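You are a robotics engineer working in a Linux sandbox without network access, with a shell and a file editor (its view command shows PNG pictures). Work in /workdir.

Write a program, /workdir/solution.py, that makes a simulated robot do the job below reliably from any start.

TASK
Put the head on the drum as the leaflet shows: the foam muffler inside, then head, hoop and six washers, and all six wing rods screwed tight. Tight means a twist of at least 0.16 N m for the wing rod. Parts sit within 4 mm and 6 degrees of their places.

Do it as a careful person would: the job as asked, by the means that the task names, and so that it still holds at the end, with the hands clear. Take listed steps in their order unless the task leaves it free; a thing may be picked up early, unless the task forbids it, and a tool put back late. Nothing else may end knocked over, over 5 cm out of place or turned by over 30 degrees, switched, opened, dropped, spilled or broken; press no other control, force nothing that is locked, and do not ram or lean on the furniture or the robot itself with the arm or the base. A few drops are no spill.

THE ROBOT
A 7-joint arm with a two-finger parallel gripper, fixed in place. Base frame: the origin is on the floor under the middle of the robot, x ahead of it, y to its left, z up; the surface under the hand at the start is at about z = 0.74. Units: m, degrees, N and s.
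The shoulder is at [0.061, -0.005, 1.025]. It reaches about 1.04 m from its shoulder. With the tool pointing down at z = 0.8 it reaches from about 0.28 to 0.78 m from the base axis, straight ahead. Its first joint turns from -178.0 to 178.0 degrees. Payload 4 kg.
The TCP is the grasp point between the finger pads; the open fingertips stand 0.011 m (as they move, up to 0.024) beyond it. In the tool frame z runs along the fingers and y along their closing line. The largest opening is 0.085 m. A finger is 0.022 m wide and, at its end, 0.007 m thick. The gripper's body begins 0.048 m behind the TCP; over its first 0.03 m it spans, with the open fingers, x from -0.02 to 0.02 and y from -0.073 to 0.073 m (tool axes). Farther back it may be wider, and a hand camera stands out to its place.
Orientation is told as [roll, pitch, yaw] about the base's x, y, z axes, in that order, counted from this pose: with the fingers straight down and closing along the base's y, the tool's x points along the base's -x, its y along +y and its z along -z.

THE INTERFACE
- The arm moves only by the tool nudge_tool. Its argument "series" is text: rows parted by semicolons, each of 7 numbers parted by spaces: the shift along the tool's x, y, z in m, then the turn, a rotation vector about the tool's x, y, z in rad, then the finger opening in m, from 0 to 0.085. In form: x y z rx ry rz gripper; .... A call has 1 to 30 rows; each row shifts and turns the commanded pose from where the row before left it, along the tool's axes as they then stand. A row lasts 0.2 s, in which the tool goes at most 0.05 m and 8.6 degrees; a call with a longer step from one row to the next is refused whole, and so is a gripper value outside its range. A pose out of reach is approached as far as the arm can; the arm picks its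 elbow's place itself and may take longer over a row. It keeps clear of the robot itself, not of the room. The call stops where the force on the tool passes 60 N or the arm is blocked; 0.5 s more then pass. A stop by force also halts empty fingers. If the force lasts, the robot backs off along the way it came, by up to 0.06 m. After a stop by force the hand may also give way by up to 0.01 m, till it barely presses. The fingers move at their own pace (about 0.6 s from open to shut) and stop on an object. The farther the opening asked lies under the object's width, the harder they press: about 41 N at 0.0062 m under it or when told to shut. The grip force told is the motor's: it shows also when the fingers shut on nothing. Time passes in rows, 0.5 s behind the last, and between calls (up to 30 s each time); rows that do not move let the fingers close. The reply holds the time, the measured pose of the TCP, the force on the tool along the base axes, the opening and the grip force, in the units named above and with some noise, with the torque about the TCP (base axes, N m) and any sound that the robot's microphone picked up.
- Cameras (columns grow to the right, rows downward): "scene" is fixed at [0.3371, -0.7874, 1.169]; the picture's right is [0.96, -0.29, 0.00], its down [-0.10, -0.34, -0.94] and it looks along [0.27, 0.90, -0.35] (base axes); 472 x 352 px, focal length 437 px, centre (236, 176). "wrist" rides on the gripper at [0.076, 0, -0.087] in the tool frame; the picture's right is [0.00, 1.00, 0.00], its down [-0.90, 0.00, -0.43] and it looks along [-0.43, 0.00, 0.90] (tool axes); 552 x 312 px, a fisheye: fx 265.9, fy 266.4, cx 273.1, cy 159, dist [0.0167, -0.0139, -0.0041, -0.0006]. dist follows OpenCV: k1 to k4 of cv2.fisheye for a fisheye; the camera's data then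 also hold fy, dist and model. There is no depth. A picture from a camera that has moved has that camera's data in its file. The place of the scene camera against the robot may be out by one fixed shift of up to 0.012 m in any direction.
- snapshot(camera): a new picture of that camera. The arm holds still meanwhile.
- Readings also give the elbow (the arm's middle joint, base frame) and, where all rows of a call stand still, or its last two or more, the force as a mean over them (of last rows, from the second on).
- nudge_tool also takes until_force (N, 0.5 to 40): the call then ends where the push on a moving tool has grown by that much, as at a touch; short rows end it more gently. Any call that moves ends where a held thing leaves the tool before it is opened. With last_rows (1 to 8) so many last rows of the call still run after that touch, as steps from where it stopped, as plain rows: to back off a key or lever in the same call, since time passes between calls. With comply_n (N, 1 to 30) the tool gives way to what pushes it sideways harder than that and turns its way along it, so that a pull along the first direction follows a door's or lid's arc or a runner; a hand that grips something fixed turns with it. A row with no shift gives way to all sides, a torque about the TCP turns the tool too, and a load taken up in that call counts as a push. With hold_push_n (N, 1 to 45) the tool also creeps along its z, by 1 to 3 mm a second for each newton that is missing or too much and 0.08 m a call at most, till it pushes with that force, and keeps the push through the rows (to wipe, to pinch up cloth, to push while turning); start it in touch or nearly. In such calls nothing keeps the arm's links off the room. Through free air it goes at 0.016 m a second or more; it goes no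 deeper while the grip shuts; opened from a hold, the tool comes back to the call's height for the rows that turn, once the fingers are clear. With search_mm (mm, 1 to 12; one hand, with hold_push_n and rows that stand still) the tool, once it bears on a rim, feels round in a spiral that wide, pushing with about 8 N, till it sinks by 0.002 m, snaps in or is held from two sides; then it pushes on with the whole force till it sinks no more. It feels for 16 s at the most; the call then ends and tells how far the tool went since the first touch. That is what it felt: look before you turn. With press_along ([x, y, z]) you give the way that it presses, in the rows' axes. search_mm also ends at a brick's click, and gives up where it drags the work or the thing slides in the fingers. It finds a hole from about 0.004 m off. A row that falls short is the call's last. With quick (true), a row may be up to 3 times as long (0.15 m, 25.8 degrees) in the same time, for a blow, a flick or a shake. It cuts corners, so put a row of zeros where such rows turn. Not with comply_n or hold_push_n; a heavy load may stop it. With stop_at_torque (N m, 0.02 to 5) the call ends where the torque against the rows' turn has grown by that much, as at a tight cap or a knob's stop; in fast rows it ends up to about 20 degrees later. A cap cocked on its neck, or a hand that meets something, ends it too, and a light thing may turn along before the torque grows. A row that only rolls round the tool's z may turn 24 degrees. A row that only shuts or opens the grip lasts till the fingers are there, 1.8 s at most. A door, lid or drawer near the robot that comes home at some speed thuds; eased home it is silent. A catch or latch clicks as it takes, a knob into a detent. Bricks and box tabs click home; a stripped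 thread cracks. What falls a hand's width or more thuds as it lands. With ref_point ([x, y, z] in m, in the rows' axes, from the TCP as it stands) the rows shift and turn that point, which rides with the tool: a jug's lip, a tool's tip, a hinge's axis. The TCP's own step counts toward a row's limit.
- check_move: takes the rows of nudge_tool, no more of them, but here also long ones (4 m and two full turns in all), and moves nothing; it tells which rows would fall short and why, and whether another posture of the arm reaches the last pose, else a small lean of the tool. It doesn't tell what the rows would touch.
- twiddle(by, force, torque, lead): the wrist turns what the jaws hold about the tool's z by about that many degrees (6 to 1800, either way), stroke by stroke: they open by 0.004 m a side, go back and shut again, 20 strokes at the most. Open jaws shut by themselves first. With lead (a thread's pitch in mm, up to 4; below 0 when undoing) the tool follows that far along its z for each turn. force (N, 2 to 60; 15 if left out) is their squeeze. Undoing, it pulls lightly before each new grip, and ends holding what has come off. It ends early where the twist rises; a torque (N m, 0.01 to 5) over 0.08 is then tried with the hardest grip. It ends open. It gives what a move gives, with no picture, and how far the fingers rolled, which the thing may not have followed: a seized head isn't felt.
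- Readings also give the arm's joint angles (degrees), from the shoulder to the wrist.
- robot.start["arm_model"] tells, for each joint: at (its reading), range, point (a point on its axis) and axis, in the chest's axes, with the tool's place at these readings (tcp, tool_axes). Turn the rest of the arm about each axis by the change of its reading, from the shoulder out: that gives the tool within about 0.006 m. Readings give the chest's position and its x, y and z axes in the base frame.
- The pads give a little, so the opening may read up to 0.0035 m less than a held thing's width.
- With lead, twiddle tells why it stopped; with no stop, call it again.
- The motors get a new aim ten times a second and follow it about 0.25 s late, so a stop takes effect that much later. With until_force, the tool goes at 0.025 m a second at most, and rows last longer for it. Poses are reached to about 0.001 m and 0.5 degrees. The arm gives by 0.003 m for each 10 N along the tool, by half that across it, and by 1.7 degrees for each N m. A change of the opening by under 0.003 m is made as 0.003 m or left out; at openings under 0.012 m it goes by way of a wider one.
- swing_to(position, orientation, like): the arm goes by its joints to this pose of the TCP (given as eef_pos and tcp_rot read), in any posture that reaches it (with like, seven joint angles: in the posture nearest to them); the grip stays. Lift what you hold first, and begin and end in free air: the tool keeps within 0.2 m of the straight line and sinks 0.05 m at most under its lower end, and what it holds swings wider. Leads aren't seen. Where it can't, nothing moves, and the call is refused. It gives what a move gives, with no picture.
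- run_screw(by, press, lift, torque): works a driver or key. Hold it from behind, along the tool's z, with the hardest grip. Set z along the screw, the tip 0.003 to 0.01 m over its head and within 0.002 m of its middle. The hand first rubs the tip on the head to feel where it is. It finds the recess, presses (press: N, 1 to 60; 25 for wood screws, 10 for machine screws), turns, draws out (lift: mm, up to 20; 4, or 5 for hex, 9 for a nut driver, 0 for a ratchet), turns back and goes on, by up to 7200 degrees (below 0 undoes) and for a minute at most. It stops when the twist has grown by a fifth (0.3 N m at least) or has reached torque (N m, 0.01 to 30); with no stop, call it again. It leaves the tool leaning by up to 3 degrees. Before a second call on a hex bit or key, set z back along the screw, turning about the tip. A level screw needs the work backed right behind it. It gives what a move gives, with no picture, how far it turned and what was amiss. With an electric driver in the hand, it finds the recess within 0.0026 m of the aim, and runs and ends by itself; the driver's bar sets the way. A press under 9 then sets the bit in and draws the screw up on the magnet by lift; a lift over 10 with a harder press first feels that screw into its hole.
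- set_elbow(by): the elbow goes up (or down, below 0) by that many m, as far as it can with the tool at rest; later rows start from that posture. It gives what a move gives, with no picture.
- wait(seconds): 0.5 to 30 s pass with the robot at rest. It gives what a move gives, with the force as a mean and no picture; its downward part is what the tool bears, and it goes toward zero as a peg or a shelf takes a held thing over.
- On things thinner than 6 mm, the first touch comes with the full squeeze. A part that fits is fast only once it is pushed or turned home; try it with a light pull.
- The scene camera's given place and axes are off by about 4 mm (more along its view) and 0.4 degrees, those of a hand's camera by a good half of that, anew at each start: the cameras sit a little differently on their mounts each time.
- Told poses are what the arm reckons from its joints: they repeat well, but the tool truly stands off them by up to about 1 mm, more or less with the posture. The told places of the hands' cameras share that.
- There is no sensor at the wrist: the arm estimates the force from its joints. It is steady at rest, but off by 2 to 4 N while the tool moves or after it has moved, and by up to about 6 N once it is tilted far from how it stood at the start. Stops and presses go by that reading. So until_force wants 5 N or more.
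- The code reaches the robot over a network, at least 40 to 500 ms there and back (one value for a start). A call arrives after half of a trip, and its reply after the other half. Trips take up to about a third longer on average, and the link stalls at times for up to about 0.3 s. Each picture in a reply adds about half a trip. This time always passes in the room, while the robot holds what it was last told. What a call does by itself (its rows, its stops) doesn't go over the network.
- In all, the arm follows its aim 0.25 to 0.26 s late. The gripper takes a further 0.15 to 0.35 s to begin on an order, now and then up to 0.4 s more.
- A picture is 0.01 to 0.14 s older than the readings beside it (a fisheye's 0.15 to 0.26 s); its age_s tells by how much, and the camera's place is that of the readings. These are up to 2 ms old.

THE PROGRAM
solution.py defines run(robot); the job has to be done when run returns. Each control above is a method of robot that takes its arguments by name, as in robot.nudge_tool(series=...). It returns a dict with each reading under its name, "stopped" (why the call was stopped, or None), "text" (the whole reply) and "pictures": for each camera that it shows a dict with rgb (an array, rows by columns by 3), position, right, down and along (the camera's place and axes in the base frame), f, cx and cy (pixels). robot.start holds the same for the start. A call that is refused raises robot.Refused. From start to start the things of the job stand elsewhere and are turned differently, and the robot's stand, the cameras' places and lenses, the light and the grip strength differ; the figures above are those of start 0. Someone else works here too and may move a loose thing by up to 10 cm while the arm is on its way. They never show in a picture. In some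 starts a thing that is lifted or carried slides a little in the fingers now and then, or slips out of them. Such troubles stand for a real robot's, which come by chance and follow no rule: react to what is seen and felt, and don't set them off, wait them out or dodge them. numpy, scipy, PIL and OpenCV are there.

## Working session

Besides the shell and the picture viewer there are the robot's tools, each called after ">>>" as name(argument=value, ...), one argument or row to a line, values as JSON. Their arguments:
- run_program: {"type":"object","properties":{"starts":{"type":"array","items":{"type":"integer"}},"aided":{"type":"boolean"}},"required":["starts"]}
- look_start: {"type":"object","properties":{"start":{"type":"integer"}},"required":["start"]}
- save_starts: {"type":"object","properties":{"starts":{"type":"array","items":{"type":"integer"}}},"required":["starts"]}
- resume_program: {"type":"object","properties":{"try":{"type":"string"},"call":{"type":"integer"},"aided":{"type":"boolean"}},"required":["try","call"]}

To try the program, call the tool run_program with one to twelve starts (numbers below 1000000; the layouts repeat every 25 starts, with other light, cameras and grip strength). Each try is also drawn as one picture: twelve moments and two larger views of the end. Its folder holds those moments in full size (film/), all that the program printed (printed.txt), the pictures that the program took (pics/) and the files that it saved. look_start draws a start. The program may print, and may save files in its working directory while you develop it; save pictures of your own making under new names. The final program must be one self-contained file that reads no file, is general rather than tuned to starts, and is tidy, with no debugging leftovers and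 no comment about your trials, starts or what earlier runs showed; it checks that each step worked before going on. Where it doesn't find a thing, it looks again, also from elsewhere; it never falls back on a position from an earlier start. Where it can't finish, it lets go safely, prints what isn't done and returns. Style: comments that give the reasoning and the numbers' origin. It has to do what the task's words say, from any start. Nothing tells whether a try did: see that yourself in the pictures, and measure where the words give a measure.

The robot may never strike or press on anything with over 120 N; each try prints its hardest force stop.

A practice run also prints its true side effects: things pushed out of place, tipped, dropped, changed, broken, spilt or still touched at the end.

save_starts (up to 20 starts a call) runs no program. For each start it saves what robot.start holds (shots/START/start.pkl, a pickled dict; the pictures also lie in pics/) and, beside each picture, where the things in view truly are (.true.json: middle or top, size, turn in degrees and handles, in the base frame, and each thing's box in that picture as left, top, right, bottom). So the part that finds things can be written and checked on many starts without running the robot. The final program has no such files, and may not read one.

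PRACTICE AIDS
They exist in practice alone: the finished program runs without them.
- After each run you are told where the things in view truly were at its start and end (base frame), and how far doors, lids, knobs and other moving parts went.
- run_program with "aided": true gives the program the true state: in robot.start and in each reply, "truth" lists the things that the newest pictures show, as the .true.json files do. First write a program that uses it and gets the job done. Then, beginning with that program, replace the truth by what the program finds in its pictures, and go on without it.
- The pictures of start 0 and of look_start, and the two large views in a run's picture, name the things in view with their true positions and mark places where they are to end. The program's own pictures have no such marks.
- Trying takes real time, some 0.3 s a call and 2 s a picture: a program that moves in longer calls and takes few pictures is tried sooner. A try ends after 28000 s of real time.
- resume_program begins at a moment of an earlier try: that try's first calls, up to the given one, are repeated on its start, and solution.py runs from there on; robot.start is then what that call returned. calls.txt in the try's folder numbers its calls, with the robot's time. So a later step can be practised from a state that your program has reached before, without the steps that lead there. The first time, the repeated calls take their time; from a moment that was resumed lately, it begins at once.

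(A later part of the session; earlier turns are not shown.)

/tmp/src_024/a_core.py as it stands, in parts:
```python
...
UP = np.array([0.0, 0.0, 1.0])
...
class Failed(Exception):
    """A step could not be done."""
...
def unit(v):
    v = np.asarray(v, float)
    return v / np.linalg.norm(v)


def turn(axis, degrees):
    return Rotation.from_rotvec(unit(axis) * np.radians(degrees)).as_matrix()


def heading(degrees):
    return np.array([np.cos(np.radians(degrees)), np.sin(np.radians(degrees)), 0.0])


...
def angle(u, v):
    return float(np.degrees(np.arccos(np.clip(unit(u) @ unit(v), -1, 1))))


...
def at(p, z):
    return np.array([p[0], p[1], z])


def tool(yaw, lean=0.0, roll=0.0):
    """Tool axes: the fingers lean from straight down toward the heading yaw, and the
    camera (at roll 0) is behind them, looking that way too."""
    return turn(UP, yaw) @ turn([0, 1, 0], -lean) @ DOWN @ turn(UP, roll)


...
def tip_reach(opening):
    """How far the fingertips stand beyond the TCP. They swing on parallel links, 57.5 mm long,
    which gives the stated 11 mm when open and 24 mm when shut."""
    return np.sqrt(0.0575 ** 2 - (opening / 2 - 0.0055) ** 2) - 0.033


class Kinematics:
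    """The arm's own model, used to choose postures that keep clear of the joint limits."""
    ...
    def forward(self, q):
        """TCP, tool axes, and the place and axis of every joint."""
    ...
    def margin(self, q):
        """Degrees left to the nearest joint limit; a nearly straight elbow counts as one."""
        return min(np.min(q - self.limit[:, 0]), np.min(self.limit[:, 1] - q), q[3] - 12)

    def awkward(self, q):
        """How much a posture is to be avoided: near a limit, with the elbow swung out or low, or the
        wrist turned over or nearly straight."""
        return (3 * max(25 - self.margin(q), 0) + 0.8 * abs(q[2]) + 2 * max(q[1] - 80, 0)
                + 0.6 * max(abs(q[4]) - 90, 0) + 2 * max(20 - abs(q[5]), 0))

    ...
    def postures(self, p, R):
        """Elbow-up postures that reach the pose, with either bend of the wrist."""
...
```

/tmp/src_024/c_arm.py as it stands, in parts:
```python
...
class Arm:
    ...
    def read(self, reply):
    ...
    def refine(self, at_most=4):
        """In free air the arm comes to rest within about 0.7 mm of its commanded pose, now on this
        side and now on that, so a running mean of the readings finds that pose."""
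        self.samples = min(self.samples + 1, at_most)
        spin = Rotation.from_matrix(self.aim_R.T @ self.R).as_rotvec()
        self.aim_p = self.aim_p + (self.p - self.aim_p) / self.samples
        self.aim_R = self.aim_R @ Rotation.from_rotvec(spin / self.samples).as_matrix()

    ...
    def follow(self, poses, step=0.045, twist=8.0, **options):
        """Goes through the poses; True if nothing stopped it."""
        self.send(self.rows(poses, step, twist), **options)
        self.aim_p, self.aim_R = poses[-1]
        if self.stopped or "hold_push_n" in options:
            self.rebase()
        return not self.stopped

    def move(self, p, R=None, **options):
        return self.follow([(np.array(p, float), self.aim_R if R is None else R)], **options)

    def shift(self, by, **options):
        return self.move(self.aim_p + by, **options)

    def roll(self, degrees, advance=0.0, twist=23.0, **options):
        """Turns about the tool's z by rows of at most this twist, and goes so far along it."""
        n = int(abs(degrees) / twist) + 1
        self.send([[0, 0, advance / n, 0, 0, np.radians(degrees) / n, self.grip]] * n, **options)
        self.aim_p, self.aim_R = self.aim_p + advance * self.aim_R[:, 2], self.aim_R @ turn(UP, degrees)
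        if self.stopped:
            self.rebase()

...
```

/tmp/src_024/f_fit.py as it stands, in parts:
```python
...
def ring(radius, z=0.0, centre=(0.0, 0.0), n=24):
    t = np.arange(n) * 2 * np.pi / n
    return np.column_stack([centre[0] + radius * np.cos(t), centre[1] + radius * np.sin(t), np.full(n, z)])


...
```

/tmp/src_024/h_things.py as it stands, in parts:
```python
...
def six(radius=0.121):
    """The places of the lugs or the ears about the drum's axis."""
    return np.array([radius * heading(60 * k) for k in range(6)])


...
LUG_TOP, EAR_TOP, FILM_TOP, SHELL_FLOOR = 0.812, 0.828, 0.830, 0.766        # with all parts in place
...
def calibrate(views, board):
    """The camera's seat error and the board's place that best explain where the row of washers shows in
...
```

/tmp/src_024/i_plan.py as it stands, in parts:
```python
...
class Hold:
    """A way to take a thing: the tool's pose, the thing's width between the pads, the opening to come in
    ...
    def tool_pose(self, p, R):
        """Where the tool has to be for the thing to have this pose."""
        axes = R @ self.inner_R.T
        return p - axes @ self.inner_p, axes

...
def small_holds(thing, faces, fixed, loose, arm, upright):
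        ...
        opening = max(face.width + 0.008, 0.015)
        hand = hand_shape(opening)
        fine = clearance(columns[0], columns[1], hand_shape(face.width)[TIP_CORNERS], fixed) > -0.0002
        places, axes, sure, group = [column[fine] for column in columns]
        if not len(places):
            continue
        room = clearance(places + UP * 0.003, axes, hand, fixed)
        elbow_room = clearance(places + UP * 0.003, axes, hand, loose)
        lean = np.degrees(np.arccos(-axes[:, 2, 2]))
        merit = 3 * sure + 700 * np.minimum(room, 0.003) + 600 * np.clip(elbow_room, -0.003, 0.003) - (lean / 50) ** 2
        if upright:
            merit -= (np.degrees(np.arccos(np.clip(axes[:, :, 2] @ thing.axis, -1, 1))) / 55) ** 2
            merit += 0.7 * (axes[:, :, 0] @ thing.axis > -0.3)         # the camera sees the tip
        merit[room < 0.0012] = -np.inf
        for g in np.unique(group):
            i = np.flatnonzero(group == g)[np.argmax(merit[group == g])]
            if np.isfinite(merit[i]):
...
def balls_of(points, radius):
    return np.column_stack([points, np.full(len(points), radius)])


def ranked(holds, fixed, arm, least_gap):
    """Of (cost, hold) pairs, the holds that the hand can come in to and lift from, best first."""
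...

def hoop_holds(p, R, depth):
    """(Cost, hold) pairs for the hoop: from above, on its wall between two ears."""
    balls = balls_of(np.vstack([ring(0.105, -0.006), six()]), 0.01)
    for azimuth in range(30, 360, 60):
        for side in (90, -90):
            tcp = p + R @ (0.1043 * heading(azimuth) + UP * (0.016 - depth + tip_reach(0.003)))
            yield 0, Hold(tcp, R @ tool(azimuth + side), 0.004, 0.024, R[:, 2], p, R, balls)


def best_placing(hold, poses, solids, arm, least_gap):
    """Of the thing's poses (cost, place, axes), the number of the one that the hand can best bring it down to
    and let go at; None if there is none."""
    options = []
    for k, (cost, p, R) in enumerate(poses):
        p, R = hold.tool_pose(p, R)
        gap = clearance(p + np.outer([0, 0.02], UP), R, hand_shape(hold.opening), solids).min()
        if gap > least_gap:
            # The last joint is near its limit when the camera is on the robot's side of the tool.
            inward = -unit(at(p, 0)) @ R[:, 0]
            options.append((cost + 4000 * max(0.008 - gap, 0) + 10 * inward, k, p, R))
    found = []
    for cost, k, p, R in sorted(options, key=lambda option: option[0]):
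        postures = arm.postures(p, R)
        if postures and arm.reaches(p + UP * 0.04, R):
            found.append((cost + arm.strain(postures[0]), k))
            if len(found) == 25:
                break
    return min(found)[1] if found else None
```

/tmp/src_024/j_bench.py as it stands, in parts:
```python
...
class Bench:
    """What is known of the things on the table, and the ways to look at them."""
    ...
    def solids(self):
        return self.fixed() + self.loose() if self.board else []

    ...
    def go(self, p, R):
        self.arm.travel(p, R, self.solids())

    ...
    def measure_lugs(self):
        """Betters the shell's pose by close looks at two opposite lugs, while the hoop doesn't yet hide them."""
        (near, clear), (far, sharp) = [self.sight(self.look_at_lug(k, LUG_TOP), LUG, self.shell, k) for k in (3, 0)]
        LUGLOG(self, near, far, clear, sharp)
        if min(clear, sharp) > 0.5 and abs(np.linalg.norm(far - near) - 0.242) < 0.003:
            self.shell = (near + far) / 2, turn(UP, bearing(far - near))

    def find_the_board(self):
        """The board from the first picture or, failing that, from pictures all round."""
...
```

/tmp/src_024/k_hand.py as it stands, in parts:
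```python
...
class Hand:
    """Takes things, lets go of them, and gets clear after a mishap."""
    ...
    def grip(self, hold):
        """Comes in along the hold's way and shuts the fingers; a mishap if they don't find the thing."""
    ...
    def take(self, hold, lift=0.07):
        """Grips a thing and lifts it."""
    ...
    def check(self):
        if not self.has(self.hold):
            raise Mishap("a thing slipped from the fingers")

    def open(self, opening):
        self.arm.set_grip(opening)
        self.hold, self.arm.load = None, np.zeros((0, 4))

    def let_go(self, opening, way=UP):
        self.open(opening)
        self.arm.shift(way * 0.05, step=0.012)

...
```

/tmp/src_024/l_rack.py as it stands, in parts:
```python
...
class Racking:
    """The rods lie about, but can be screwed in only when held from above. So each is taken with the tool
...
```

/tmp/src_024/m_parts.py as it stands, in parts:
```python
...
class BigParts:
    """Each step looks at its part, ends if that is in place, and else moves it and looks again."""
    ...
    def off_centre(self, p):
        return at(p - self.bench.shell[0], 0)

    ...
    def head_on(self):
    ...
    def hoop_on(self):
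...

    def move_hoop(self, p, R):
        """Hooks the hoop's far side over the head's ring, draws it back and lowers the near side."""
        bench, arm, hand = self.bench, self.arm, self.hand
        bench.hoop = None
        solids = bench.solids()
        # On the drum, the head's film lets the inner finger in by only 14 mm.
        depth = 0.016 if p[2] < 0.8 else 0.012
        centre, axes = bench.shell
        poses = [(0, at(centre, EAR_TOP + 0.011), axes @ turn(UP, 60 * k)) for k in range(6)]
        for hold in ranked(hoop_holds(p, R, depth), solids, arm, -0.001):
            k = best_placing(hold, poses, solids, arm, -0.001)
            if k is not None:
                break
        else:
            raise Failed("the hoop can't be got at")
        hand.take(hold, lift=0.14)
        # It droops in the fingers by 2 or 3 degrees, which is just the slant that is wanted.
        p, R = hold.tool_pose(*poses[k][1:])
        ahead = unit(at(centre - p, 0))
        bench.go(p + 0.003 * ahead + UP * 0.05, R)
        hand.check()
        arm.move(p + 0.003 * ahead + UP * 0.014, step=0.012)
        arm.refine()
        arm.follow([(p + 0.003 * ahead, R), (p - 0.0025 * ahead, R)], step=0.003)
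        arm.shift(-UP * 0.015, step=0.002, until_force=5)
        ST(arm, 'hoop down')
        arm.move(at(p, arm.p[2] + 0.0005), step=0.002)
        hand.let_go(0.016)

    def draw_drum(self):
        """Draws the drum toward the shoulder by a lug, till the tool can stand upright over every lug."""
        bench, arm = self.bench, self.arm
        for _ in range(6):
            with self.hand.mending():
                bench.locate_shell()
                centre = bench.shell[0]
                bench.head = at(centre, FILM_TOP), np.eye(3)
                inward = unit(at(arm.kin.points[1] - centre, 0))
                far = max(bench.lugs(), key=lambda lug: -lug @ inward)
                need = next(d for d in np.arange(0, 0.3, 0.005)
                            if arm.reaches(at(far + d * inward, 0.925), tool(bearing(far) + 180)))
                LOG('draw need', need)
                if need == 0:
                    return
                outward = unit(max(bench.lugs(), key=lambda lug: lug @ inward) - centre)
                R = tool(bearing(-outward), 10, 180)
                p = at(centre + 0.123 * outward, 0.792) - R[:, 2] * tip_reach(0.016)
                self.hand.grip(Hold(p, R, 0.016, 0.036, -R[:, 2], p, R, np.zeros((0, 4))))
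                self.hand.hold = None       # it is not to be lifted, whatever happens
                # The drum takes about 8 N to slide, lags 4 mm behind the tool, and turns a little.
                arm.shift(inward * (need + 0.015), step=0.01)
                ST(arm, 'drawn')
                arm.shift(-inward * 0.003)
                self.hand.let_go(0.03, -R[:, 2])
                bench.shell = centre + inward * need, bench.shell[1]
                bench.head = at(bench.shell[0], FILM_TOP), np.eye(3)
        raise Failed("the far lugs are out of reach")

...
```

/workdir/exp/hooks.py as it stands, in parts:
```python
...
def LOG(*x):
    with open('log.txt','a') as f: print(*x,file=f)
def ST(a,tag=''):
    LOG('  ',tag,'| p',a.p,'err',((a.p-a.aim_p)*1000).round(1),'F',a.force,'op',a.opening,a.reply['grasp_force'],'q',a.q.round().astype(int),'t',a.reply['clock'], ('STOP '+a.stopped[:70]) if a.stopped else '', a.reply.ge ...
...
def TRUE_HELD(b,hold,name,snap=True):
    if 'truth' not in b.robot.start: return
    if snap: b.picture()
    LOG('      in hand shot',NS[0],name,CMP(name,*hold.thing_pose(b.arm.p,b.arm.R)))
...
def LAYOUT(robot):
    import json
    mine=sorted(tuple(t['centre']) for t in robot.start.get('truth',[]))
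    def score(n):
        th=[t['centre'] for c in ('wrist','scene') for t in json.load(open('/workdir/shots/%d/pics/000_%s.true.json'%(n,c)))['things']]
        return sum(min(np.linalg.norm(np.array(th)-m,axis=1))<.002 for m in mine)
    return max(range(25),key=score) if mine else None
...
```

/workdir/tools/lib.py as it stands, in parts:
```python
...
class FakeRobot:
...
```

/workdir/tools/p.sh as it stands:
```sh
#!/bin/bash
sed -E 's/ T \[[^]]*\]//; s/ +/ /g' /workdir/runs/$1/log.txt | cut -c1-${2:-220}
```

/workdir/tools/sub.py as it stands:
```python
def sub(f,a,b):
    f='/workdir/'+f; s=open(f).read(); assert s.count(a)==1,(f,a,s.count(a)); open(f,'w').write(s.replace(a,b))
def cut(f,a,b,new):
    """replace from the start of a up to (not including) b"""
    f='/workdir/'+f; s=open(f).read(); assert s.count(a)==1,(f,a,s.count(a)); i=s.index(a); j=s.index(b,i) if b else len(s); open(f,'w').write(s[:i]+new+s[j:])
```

```bash
cd /workdir && python3 - <<'E'
exec(open('/workdir/tools/lib.py').read())
kin=Kinematics(FakeRobot(0).start)
print(kin.limit.T); 
p,R,pts,ax=kin.forward(np.zeros(7)); print(pts.round(3),ax.round(2),p)
for q in ([13,5,3,122,162,-34,-134],[-18,29,1,128,114,-73,-26],[52,10,-5,124,-124,-33,87],[-4,30,-1,101,92,-55,35]):
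    p,R=kin.forward(np.array(q,float))[:2]
    print(p,angle(R[:,2],-UP))
    for g in kin.postures(p,R): print('   ',g.round(),round(kin.margin(g)),round(kin.awkward(g)))
E
ls runs/024_start130/film | head -20
```

```text
[[-175. -126. -175.    2. -175. -117. -175.]
 [ 175.  126.  175.  145.  175.  117.  175.]]
[[ 0.06   0.     0.896]
 [ 0.06  -0.005  1.025]
 [ 0.06  -0.012  1.235]
 [ 0.06  -0.005  1.446]
 [ 0.06   0.001  1.654]
 [ 0.06   0.001  1.76 ]
 [ 0.06   0.001  1.927]] [[ 0.  0.  1.]
 [-0.  1.  0.]
 [ 0.  0. -1.]
 [-0.  1. -0.]
 [ 0. -0. -1.]
 [-0.  1.  0.]
 [ 0.  0. -1.]] [0.06   0.0013 2.0694]
[0.4387 0.1217 0.9686] 22.429159810847526
    [ 10.   5.  -0. 122. -18.  34.  46.] 23 6
    [  10.    5.   -0.  122.  163.  -34. -135.] 12 81
    [ 33.   5.  25. 123. -22.  35.  50.] 22 28
    [  33.    5.   25.  123.  158.  -35. -130.] 17 86
    [-13.   6. -25. 121. -12.  33.  40.] 24 24
    [ -13.    6.  -25.  121.  168.  -33. -140.] 7 121
    [ 60.   6.  55. 123. -28.  37.  57.] 22 54
    [  60.    6.   55.  123.  152.  -37. -123.] 22 91
    [-39.  10. -55. 121.   1.  32.  28.] 24 46
[0.3854 0.175  0.9707] 64.6316429322275
    [-19.  29.  -0. 128. -66.  73. 154.] 17 24
    [-19.  29.  -0. 128. 114. -73. -26.] 17 38
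    [ -0.  30.  25. 129. -69.  84. 159.] 16 46
    [ -0.  30.  25. 129. 111. -84. -21.] 16 59
    [-37.  32. -25. 127. -61.  61. 148.] 18 42
    [-37.  32. -25. 127. 119. -61. -32.] 18 59
    [ 20.  39.  55. 129. -71. 102. 165.] 10 90
    [  20.   39.   55.  129.  109. -102.  -15.] 15 87
    [-57.  43. -55. 127. -47.  43. 132.] 18 64
    [-57.  43. -55. 127. 133. -43. -48.] 18 90
[0.4046 0.2762 0.9712] 36.08321830796098
    [ 56.  10.   0. 124.  55.  32. -92.] 21 12
    [  56.   10.    0.  124. -125.  -32.   88.] 21 33
    [ 78.  10.  25. 125.  48.  28. -85.] 20 34
    [  78.   10.   25.  125. -131.  -28.   94.] 20 59
    [ 35.  11. -25. 123.  60.  37. -97.] 22 30
    [  35.   11.  -25.  123. -119.  -37.   83.] 22 48
    [102.  13.  55. 125.  34.  23. -71.] 20 60
    [ 102.   13.   55.  125. -146.  -23.  109.] 20 94
    [  11.   17.  -55.  123.   69.   46. -104.] 22 52
    [  11.   17.  -55.  123. -111.  -46.   76.] 22 65
[0.6485 0.2223 1.0621] 67.01198996526934
    [  -3.   30.   -0.  101.  -88.   55. -145.] 30 0
    [ -3.  30.  -0. 101.  92. -55.  35.] 44 1
    [  14.   31.   25.  102.  -95.   67. -145.] 30 23
    [ 14.  31.  25. 102.  85. -67.  35.] 43 20
    [ -20.   33.  -25.  100.  -80.   43. -146.] 29 20
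    [-20.  33. -25. 100. 100. -43.  34.] 45 26
    [  32.   39.   55.  102. -103.   84. -148.] 27 52
    [ 32.  39.  55. 102.  77. -84.  32.] 33 44
    [ -37.   42.  -55.  100.  -60.   26. -157.] 18 65
    [-37.  42. -55. 100. 120. -26.  23.] 45 62
00_0s.png
01_83s.png
02_159s.png
03_328s.png
04_651s.png
05_985s.png
06_1217s.png
07_1634s.png
08_2233s.png
09_2890s.png
10_3205s.png
11_3657s.png
```

View /workdir/runs/024_start130/film.png

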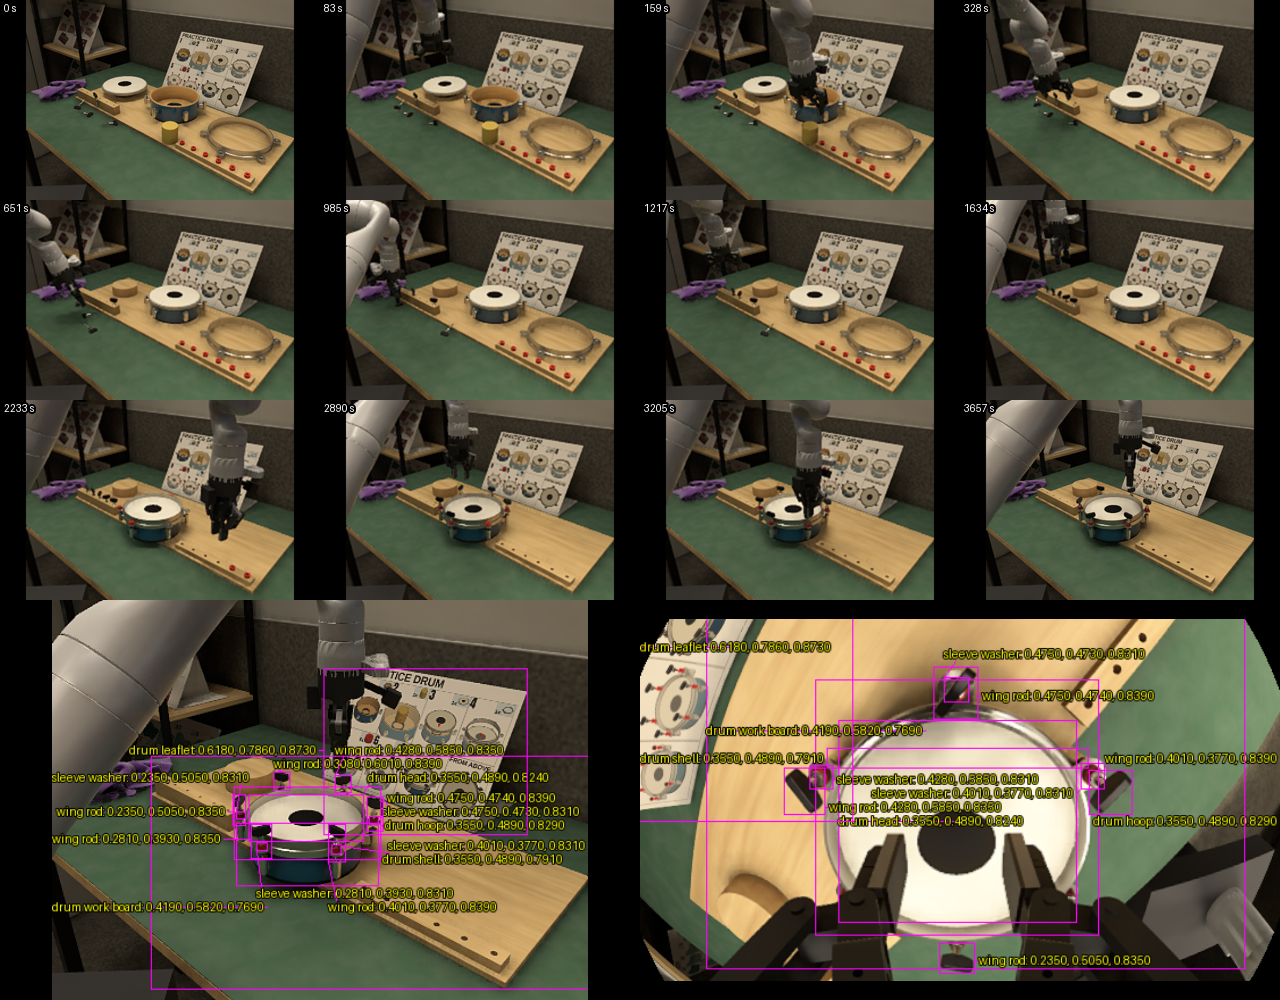

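```bash
cd /workdir && nproc; for s in 125 126 127 128 130 131 133 137 139 140 146 149; do tools/p.sh 024_start$s 400 | grep -B3 -E "MISHAP.*(left the tool|slipped)" | grep -E "PLAN|lifted|MISHAP|shut|SWING|probe" | sed -E 's/ err \[[^]]*\] F/ F/; s/; the commanded.* t / t /; s/inner.*hole/hole/' | cut -c1-150 | sed "s/^/$s /" | head -9; done 2>&1 | head -70; grep -h -A1 MISHAP runs/024_start149/log.txt | head -4 | cut -c1-200
```

```text
2
125  probe [0. 0. 0.] short 0.0153 | p [0.5519 0.4368 0.8587] F [-2. -1.2 -0.7] op 0.0324 31.7 q [60 67 -1 44 44 86 64] t 528.8 STOP stopped in row 5: the
125  probe [-1.4 1.4 -0. ] short -0.0002 | p [0.5501 0.4386 0.8432] F [-0.4 -0.6 0.2] op 0.0 22.2 q [60 68 -1 44 44 85 64] t 532.6 STOP stopped in row 7: 
125 MISHAP a thing slipped from the fingers t 532.6
126  shut | p [0.5405 0.1749 0.7765] F [-0.5 -0.6 5.6] op 0.0648 19.5 q [ 14 52 -7 78 3 60 -44] t 305.2 
126  lifted | p [0.5592 0.1742 0.8088] F [-1.2 -1.2 0.5] op 0.0124 1.8 q [ 14 52 -7 72 2 68 -43] t 306.9 STOP stopped in row 4: the held thing left the to
126 MISHAP the move was stopped: stopped in row 4: the held thing left the tool t 306.9
126  shut | p [ 0.5938 -0.3317 0.7924] F [-0.6 -1.9 0.1] op 0.0029 15.6 q [-26 57 14 62 -13 62 -20] t 1001.7 
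126  lifted | p [ 0.5943 -0.3314 0.9326] F [ 0.1 -1.8 -0.3] op 0.0 15.5 q [-26 50 15 51 -12 80 -22] t 1004.9 STOP stopped in row 13: the held thing left t
126 MISHAP the move was stopped: stopped in row 13: the held thing left the tool t 1004.9
126  shut | p [ 0.6632 -0.1913 0.7959] F [ 0.1 -2.2 1.1] op 0.0029 15.5 q [-17 58 2 58 -1 65 16] t 1050.8 
126  lifted | p [ 0.6641 -0.1911 0.9367] F [ 0. -2.4 -0.9] op 0.0 16.0 q [-17 51 2 46 -1 84 16] t 1054.1 STOP stopped in row 13: the held thing left the t
126 MISHAP the move was stopped: stopped in row 13: the held thing left the tool t 1054.1
127  shut | p [ 0.6269 -0.039 0.8682] F [2. 0.9 2.9] op 0.0028 18.1 q [-7 44 -9 75 11 62 -3] t 1261.9 
127  lifted | p [ 0.6262 -0.0359 1.0079] F [ 1.3 -0.7 2. ] op 0.0 16.4 q [-6 38 -9 60 9 82 0] t 1265.3 STOP stopped in row 13: the held thing left the too
127 MISHAP the move was stopped: stopped in row 13: the held thing left the tool t 1265.3
130  shut | p [0.1417 0.4799 0.7616] F [-2.4 -0.8 2.6] op 0.0325 26.7 q [ 35 66 -15 111 99 -52 -9] t 738.6 
130  lifted | p [0.1419 0.4808 0.8309] F [-4.3 -1.4 0.5] op 0.0325 26.8 q [ 34 56 -15 114 103 -54 -19] t 740.9 
130 MISHAP the move was stopped: stopped in row 4: the held thing left the tool t 742.9
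130  shut | p [0.2483 0.4537 0.7658] F [ 0.6 -4.7 10.7] op 0.032 26.4 q [ 79 42 10 129 -2 -22 -14] t 1319.8 
130  lifted | p [0.2465 0.4548 0.8062] F [ 0.3 -1.3 0.4] op 0.0 16.8 q [ 80 35 11 128 -2 -13 -13] t 1321.4 STOP stopped in row 5: the held thing left the 
130 MISHAP the move was stopped: stopped in row 5: the held thing left the tool t 1321.4
137  shut | p [ 0.5931 -0.3777 0.793 ] F [-0.1 1. -1.2] op 0.0028 16.6 q [-32 60 9 54 -8 66 100] t 490.7 
137  lifted | p [ 0.5931 -0.3779 0.9325] F [-2.2 0.2 0.3] op 0.0 17.2 q [-32 54 11 42 -8 84 99] t 493.9 STOP stopped in row 13: the held thing left the to
137 MISHAP the move was stopped: stopped in row 13: the held thing left the tool t 493.9
137  shut | p [ 0.6638 -0.3131 0.7944] F [-2.5 3.3 1.8] op 0.0028 16.7 q [-22 66 17 43 -16 73 36] t 544.4 
137  lifted | p [ 0.6643 -0.3134 0.9334] F [-0.5 -0.4 1.9] op 0.0 16.8 q [-24 61 17 27 -15 93 34] t 547.6 STOP stopped in row 13: the held thing left the 
137 MISHAP the move was stopped: stopped in row 13: the held thing left the tool t 547.6
137  shut | p [ 0.5805 -0.4411 0.7936] F [-3. 1. 1.3] op 0.0028 16.8 q [-35 66 17 43 -16 73 -9] t 603.6 
137  lifted | p [ 0.5807 -0.4406 0.9336] F [-0.3 1.9 0.1] op 0.0 15.5 q [-37 61 17 27 -15 93 -12] t 606.9 STOP stopped in row 13: the held thing left the 
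137 MISHAP the move was stopped: stopped in row 13: the held thing left the tool t 606.9
139  probe [-4.3 4.2 0. ] short 0.0141 | p [0.5264 0.2649 0.8582] F [-0.1 0.4 0.9] op 0.032 26.2 q [ 0 62 -22 61 -19 84 -54] t 436.6 STOP stopped in row 5
139 MISHAP the move was stopped: stopped in row 22: the held thing left the tool t 456.0
146  shut | p [0.3842 0.4195 0.7681] F [ 0.5 -4.3 6. ] op 0.0319 21.9 q [ 61 45 -5 122 -54 -29 6] t 1155.3 
146  lifted | p [0.3836 0.4203 0.8005] F [ 1.5 -2.2 -2.4] op 0.0 14.3 q [ 63 40 -1 122 -60 -24 12] t 1156.9 STOP stopped in row 4: the held thing left the
146 MISHAP the move was stopped: stopped in row 4: the held thing left the tool t 1156.9
MISHAP there is no way to a place t 237.0
   round 0.82 [0.7408 0.3227 0.8   ] -0.12 tilt 0.0
--
MISHAP the fingers missed a wing t 3177.9
```

```bash
cd /workdir && python3 - <<'E'
exec(open('tools/sub.py').read())
cut('src/i_plan.py','def hoop_holds','def best_placing','''def hoop_holds(p, R, depth):
    """(Cost, hold) pairs for the hoop: from above, on its wall between two ears, best where that lies highest.
    16 mm under its top, the wall steps out by 4 mm into a skirt."""
    balls = balls_of(np.vstack([ring(0.105, -0.006), six()]), 0.01)
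    width = 0.007 if depth > 0.016 else 0.003
    for azimuth in range(30, 360, 60):
        wall = R @ ((0.103 + width / 2) * heading(azimuth) + UP * (0.016 - depth + tip_reach(width)))
        for side in (90, -90):
            yield -8000 * wall[2], Hold(p + wall, R @ tool(azimuth + side), width, 0.026, R[:, 2], p, R, balls)


''')
cut('src/m_parts.py','    def move_hoop','    def draw_drum','''    def move_hoop(self, p, R):
        """Hooks the hoop's far side over the head's ring, draws it back and lowers the near side. Its weight
        would pry a shallow grip open, so it is held 22 mm deep. Once it lies on the head, whose film lets the
        inner finger in by only 14 mm, it is no longer lifted, but slid."""
        bench, arm, hand = self.bench, self.arm, self.hand
        bench.hoop = None
        solids, (centre, axes) = bench.solids(), bench.shell
        on_head = np.linalg.norm(self.off_centre(p)) < 0.05
        for hold in ranked(hoop_holds(p, R, 0.012 if on_head else 0.022), solids, arm, -0.001):
            poses = []
            for k in range(1 if on_head else 6):
                level = axes @ turn(UP, 60 * k)
                ahead = unit(at(centre - hold.tool_pose(centre, level)[0], 0))
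                poses.append((0, at(centre, EAR_TOP + 0.007), turn(np.cross(UP, ahead), 3) @ level))
            k = best_placing(hold, poses, solids, arm, -0.001)
            if k is not None:
                break
        else:
            raise Failed("the hoop can't be got at")
        p, R = hold.tool_pose(*poses[k][1:])
        ahead = unit(at(centre - p, 0))
        if on_head:
            hand.grip(hold)
            arm.move(at(hold.p, p[2] + 0.003), step=0.003)
            arm.move(p + 0.003 * ahead + UP * 0.003, R, step=0.003, twist=1.5)
        else:
            hand.take(hold, lift=0.12)
            bench.go(p + 0.003 * ahead + UP * 0.04, R)
            TRUE_HELD(bench, hold, 'hoop')
            arm.move(p + 0.003 * ahead + UP * 0.02, step=0.012)
            arm.refine()
        hand.check()
        arm.follow([(p + 0.003 * ahead, R), (p - 0.0025 * ahead, R)], step=0.003)
        arm.shift(-UP * 0.016, step=0.002, until_force=5)
        ST(arm, 'hoop down')
        arm.move(at(p, arm.p[2] + 0.0005), step=0.002)
        hand.let_go(0.02)

''')
sub('src/i_plan.py','np.degrees(np.arccos(-axes[:, 2, 2]))','np.degrees(np.arccos(np.minimum(-axes[:, 2, 2], 1)))')
E
cat > exp/k1.py <<'E'
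def run(robot):
    import traceback
    b=Bench(robot); hand=Hand(b); racking=Racking(hand); big=BigParts(hand,racking); arm=b.arm
    def step(n): LOG('=====',n,'t',b.arm.reply['clock'],'cpu %.0f'%_t.process_time())
    def elbow(by):
        t=arm.reply['clock']; q=arm.q; p=arm.p
        try: arm.read(robot.set_elbow(by=by)); LOG('elbow',by,q.round(),arm.q.round(),'dt %.1f'%(arm.reply['clock']-t),((arm.p-p)*1000).round(1),arm.reply['elbow'],arm.reply['text'][:150] if by==.3 else '')
        except robot.Refused as e: LOG('refused',by,e)
    try:
        layout=LAYOUT(robot); LOG('layout',layout); rng=np.random.default_rng(layout)
        elbow(.3); arm.roll(-150); LOG(arm.q); elbow(.05); elbow(.2); arm.roll(-100); elbow(.2); arm.roll(200); elbow(.2); elbow(.2); ST(arm)
        b.find_the_board(); b.calibrate()
        step('head'); big.head_on()
        step('draw'); big.draw_drum(); b.measure_lugs()
        step('hoop'); big.hoop_on()
        for i in range(2):
            step('spoil'); p,R=b.hoop; b.hoop=None
            hold=ranked(hoop_holds(p,R,.012),b.solids(),arm,-.001)[2*i]; hand.grip(hold)
            out=unit(at(hold.p-p,0)); Rt=turn(np.cross(UP,-out),5); ang=rng.uniform(-9,9)
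            d=-out*rng.uniform(.004,.012) if i==0 else np.zeros(3)
            P,Q=hold.tool_pose(p+UP*.009,Rt@R); arm.move(P,Q,step=.003,twist=1)
            P,Q=hold.tool_pose(p+UP*.009+d,turn(UP,ang)@Rt@R); arm.move(P,Q,step=.003,twist=1); LOG('spoilt by',d,ang); hand.let_go(.02); b.hoop=p,R
            step('hoop again'); big.hoop_on()
        step('DONE')
    except Exception: LOG(traceback.format_exc()); step('FAILED')
E
tools/mk.sh k1 && python3 tools/lint.py
```

```text
unused globals ['Screwing', 'Washers', 'minimize', 'run']
unused attrs [('Arm', 'direct'), ('Face', 'covered'), ('BigParts', 'muffler_in'), ('BigParts', 'push_drum_to'), ('Screwing', 'tighten')]
```

>>> run_program(
  starts=[126,137,127,140],
  aided=true,
)

```text
start 126: the program ran to its end; ended at 501 s after 286 calls; force stops 0; side effects: none; picture: runs/025_start126/film.png
truly, at the start (base frame, m): drum head middle [0.68, 0.31, 0.794], turned -90.0 degrees; foam muffler middle [0.457, -0.088, 0.77], turned 141.0 degrees; sleeve washer middle [0.516, -0.165, 0.773], turned -90.0 degrees; drum hoop middle [0.683, -0.28, 0.769], turned -90.0 degrees; sleeve washer middle [0.516, -0.21, 0.773], turned -90.0 degrees; sleeve washer middle [0.516, -0.3, 0.773], turned -90.0 degrees; sleeve washer middle [0.516, -0.255, 0.773], turned -90.0 degrees; sleeve washer middle [0.516, -0.345, 0.773], turned -90.0 degrees; sleeve washer middle [0.516, -0.39, 0.773], turned -90.0 degrees; wing rod middle [0.455, 0.215, 0.747], turned -97.0 degrees; wing rod middle [0.478, 0.351, 0.748], turned -152.0 degrees; wing rod middle [0.556, 0.491, 0.747], turned -57.0 degrees; wing rod middle [0.541, 0.171, 0.761], turned 158.0 degrees; wing rod middle [0.449, 0.316, 0.747],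 turned -130.0 degrees; wing rod middle [0.537, 0.222, 0.789], turned -25.0 degrees; purple towel middle [0.486, 0.573, 0.761], its own corners [[0.473, 0.488, 0.744], [0.41, 0.558, 0.745], [0.387, 0.708, 0.719], [0.662, 0.63, 0.748]], 35% lying open
truly, at the end (base frame, m): drum head middle [0.629, 0.01, 0.824], turned -180.0 degrees; foam muffler middle [0.457, -0.088, 0.77], turned 141.0 degrees; sleeve washer middle [0.516, -0.165, 0.773], turned -90.0 degrees; drum hoop middle [0.63, 0.014, 0.834], turned -30.0 degrees; sleeve washer middle [0.516, -0.21, 0.773], turned -90.0 degrees; sleeve washer middle [0.516, -0.3, 0.773], turned -90.0 degrees; sleeve washer middle [0.516, -0.255, 0.773], turned -90.0 degrees; sleeve washer middle [0.516, -0.345, 0.773], turned -90.0 degrees; sleeve washer middle [0.516, -0.39, 0.773], turned -90.0 degrees; wing rod middle [0.455, 0.215, 0.747], turned -97.0 degrees; wing rod middle [0.478, 0.351, 0.748], turned -154.0 degrees; wing rod middle [0.556, 0.491, 0.747], turned -57.0 degrees; wing rod middle [0.541, 0.17, 0.761], turned 158.0 degrees; wing rod middle [0.449, 0.316, 0.747], turned -130.0 degrees; wing rod middle [0.565, 0.237, 0.761], turned -88.0 degrees; drum shell middle [0.629, 0.012, 0.791], turned -89.0 degrees

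start 137: the program ran to its end; ended at 355 s after 207 calls; force stops 0; side effects: none; picture: runs/025_start137/film.png
truly, at the start (base frame, m): drum head middle [0.68, 0.16, 0.794], turned -90.0 degrees; foam muffler middle [0.432, -0.23, 0.77], turned -162.0 degrees; sleeve washer middle [0.516, -0.315, 0.773], turned -90.0 degrees; drum hoop middle [0.683, -0.43, 0.769], turned -90.0 degrees; sleeve washer middle [0.516, -0.36, 0.773], turned -90.0 degrees; sleeve washer middle [0.516, -0.45, 0.773], turned -90.0 degrees; sleeve washer middle [0.516, -0.405, 0.773], turned -90.0 degrees; sleeve washer middle [0.516, -0.495, 0.773], turned -90.0 degrees; sleeve washer middle [0.516, -0.54, 0.773], turned -90.0 degrees; wing rod middle [0.399, 0.254, 0.747], turned 82.0 degrees; wing rod middle [0.405, 0.136, 0.747], turned 61.0 degrees; wing rod middle [0.472, 0.28, 0.747], turned -173.0 degrees; wing rod middle [0.567, 0.013, 0.761], turned -27.0 degrees; wing rod middle [0.458, 0.148, 0.747], turned -29.0 degrees; wing rod middle [0.516, 0.082, 0.79], turned 0.0 degrees; drum work board middle [0.658, -0.135, 0.769], turned -90.0 degrees
truly, at the end (base frame, m): drum head middle [0.707, 0.121, 0.795], turned -89.0 degrees; foam muffler middle [0.432, -0.23, 0.77], turned -162.0 degrees; drum hoop middle [0.683, -0.43, 0.769], turned -90.0 degrees; wing rod middle [0.399, 0.254, 0.747], turned 82.0 degrees; wing rod middle [0.405, 0.136, 0.747], turned 61.0 degrees; wing rod middle [0.472, 0.28, 0.747], turned -173.0 degrees; wing rod middle [0.567, 0.013, 0.761], turned -27.0 degrees; wing rod middle [0.458, 0.148, 0.747], turned -29.0 degrees; wing rod middle [0.516, 0.082, 0.79], turned 0.0 degrees; purple towel middle [0.486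, 0.423, 0.761], its own corners [[0.474, 0.338, 0.744], [0.41, 0.408, 0.745], [0.387, 0.558, 0.719], [0.663, 0.48, 0.748]], 35% lying open; drum work board middle [0.658, -0.135, 0.769], turned -90.0 degrees; drum shell middle [0.693, -0.135, 0.791], turned -90.0 degrees

start 127: the program ran to its end; ended at 442 s after 262 calls; force stops 0; side effects: none; picture: runs/025_start127/film.png
truly, at the start (base frame, m): drum head middle [0.68, 0.36, 0.794], turned -90.0 degrees; foam muffler middle [0.503, -0.045, 0.784], turned -100.0 degrees; sleeve washer middle [0.516, -0.115, 0.773], turned -90.0 degrees; drum hoop middle [0.683, -0.23, 0.769], turned -90.0 degrees; sleeve washer middle [0.516, -0.16, 0.773], turned -90.0 degrees; sleeve washer middle [0.516, -0.25, 0.773], turned -90.0 degrees; sleeve washer middle [0.516, -0.205, 0.773], turned -90.0 degrees; sleeve washer middle [0.516, -0.295, 0.773], turned -90.0 degrees; sleeve washer middle [0.516, -0.34, 0.773], turned -90.0 degrees; wing rod middle [0.453, 0.299, 0.747], turned -34.0 degrees; wing rod middle [0.457, 0.411, 0.747], turned -77.0 degrees; wing rod middle [0.482, 0.448, 0.758], turned -90.0 degrees; wing rod middle [0.495, 0.218, 0.761], turned 5.0 degrees; wing rod middle [0.442, 0.501, 0.747], turned -59.0 degrees; purple towel middle [0.486, 0.623, 0.761], its own corners [[0.473, 0.538, 0.744], [0.41, 0.608, 0.745], [0.387, 0.758, 0.719], [0.662, 0.68, 0.748]], 35% lying open
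truly, at the end (base frame, m): drum head middle [0.623, 0.064, 0.824], turned -179.0 degrees; foam muffler middle [0.503, -0.045, 0.784], turned -100.0 degrees; sleeve washer middle [0.516, -0.115, 0.773], turned -90.0 degrees; drum hoop middle [0.623, 0.06, 0.833], turned -89.0 degrees; sleeve washer middle [0.516, -0.16, 0.773], turned -90.0 degrees; sleeve washer middle [0.516, -0.25, 0.773], turned -90.0 degrees; sleeve washer middle [0.516, -0.205, 0.773], turned -90.0 degrees; sleeve washer middle [0.516, -0.295, 0.773], turned -90.0 degrees; sleeve washer middle [0.516, -0.34, 0.773], turned -90.0 degrees; wing rod middle [0.453, 0.299, 0.747], turned -34.0 degrees; wing rod middle [0.457, 0.411, 0.747], turned -77.0 degrees; wing rod middle [0.482, 0.449, 0.758], turned -91.0 degrees; wing rod middle [0.495, 0.218, 0.761], turned 5.0 degrees; wing rod middle [0.442, 0.501, 0.747], turned -59.0 degrees; wing rod middle [0.54, 0.311, 0.764], turned -84.0 degrees; drum shell middle [0.624, 0.062, 0.791], turned -88.0 degrees

start 140: the program ran to its end; ended at 785 s after 417 calls; force stops 0; side effects: none; picture: runs/025_start140/film.png
truly, at the start (base frame, m): drum head middle [0.68, 0.46, 0.794], turned -90.0 degrees; foam muffler middle [0.526, 0.065, 0.784], turned -90.0 degrees; sleeve washer middle [0.516, -0.015, 0.773], turned -90.0 degrees; drum hoop middle [0.683, -0.13, 0.769], turned -90.0 degrees; sleeve washer middle [0.516, -0.06, 0.773], turned -90.0 degrees; sleeve washer middle [0.516, -0.15, 0.773], turned -90.0 degrees; sleeve washer middle [0.516, -0.105, 0.773], turned -90.0 degrees; sleeve washer middle [0.516, -0.195, 0.773], turned -90.0 degrees; sleeve washer middle [0.516, -0.24, 0.773], turned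 -90.0 degrees; wing rod middle [0.429, 0.509, 0.746], turned -177.0 degrees; wing rod middle [0.497, 0.532, 0.789], turned 83.0 degrees; wing rod middle [0.469, 0.565, 0.748], turned -139.0 degrees; wing rod middle [0.597, 0.323, 0.761], turned -108.0 degrees; wing rod middle [0.449, 0.501, 0.747], turned 6.0 degrees; wing rod middle [0.469, 0.417, 0.747], turned 6.0 degrees
truly, at the end (base frame, m): drum head middle [0.605, 0.157, 0.824], turned -174.0 degrees; foam muffler middle [0.521, 0.06, 0.784], turned -84.0 degrees; sleeve washer middle [0.516, -0.015, 0.773], turned -90.0 degrees; drum hoop middle [0.606, 0.154, 0.833], turned -84.0 degrees; sleeve washer middle [0.516, -0.06, 0.773], turned -90.0 degrees; sleeve washer middle [0.516, -0.15, 0.773], turned -90.0 degrees; sleeve washer middle [0.516, -0.105, 0.773], turned -90.0 degrees; sleeve washer middle [0.516, -0.195, 0.773], turned -90.0 degrees; sleeve washer middle [0.516, -0.24, 0.773], turned -90.0 degrees; wing rod middle [0.429, 0.509, 0.746], turned -177.0 degrees; wing rod middle [0.495, 0.532, 0.789], turned 83.0 degrees; wing rod middle [0.468, 0.565, 0.747], turned -141.0 degrees; wing rod middle [0.599, 0.323, 0.761], turned -108.0 degrees; wing rod middle [0.449, 0.501, 0.747], turned 6.0 degrees; wing rod middle [0.469, 0.417, 0.747], turned 6.0 degrees; drum shell middle [0.606, 0.155, 0.791], turned -84.0 degrees
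```

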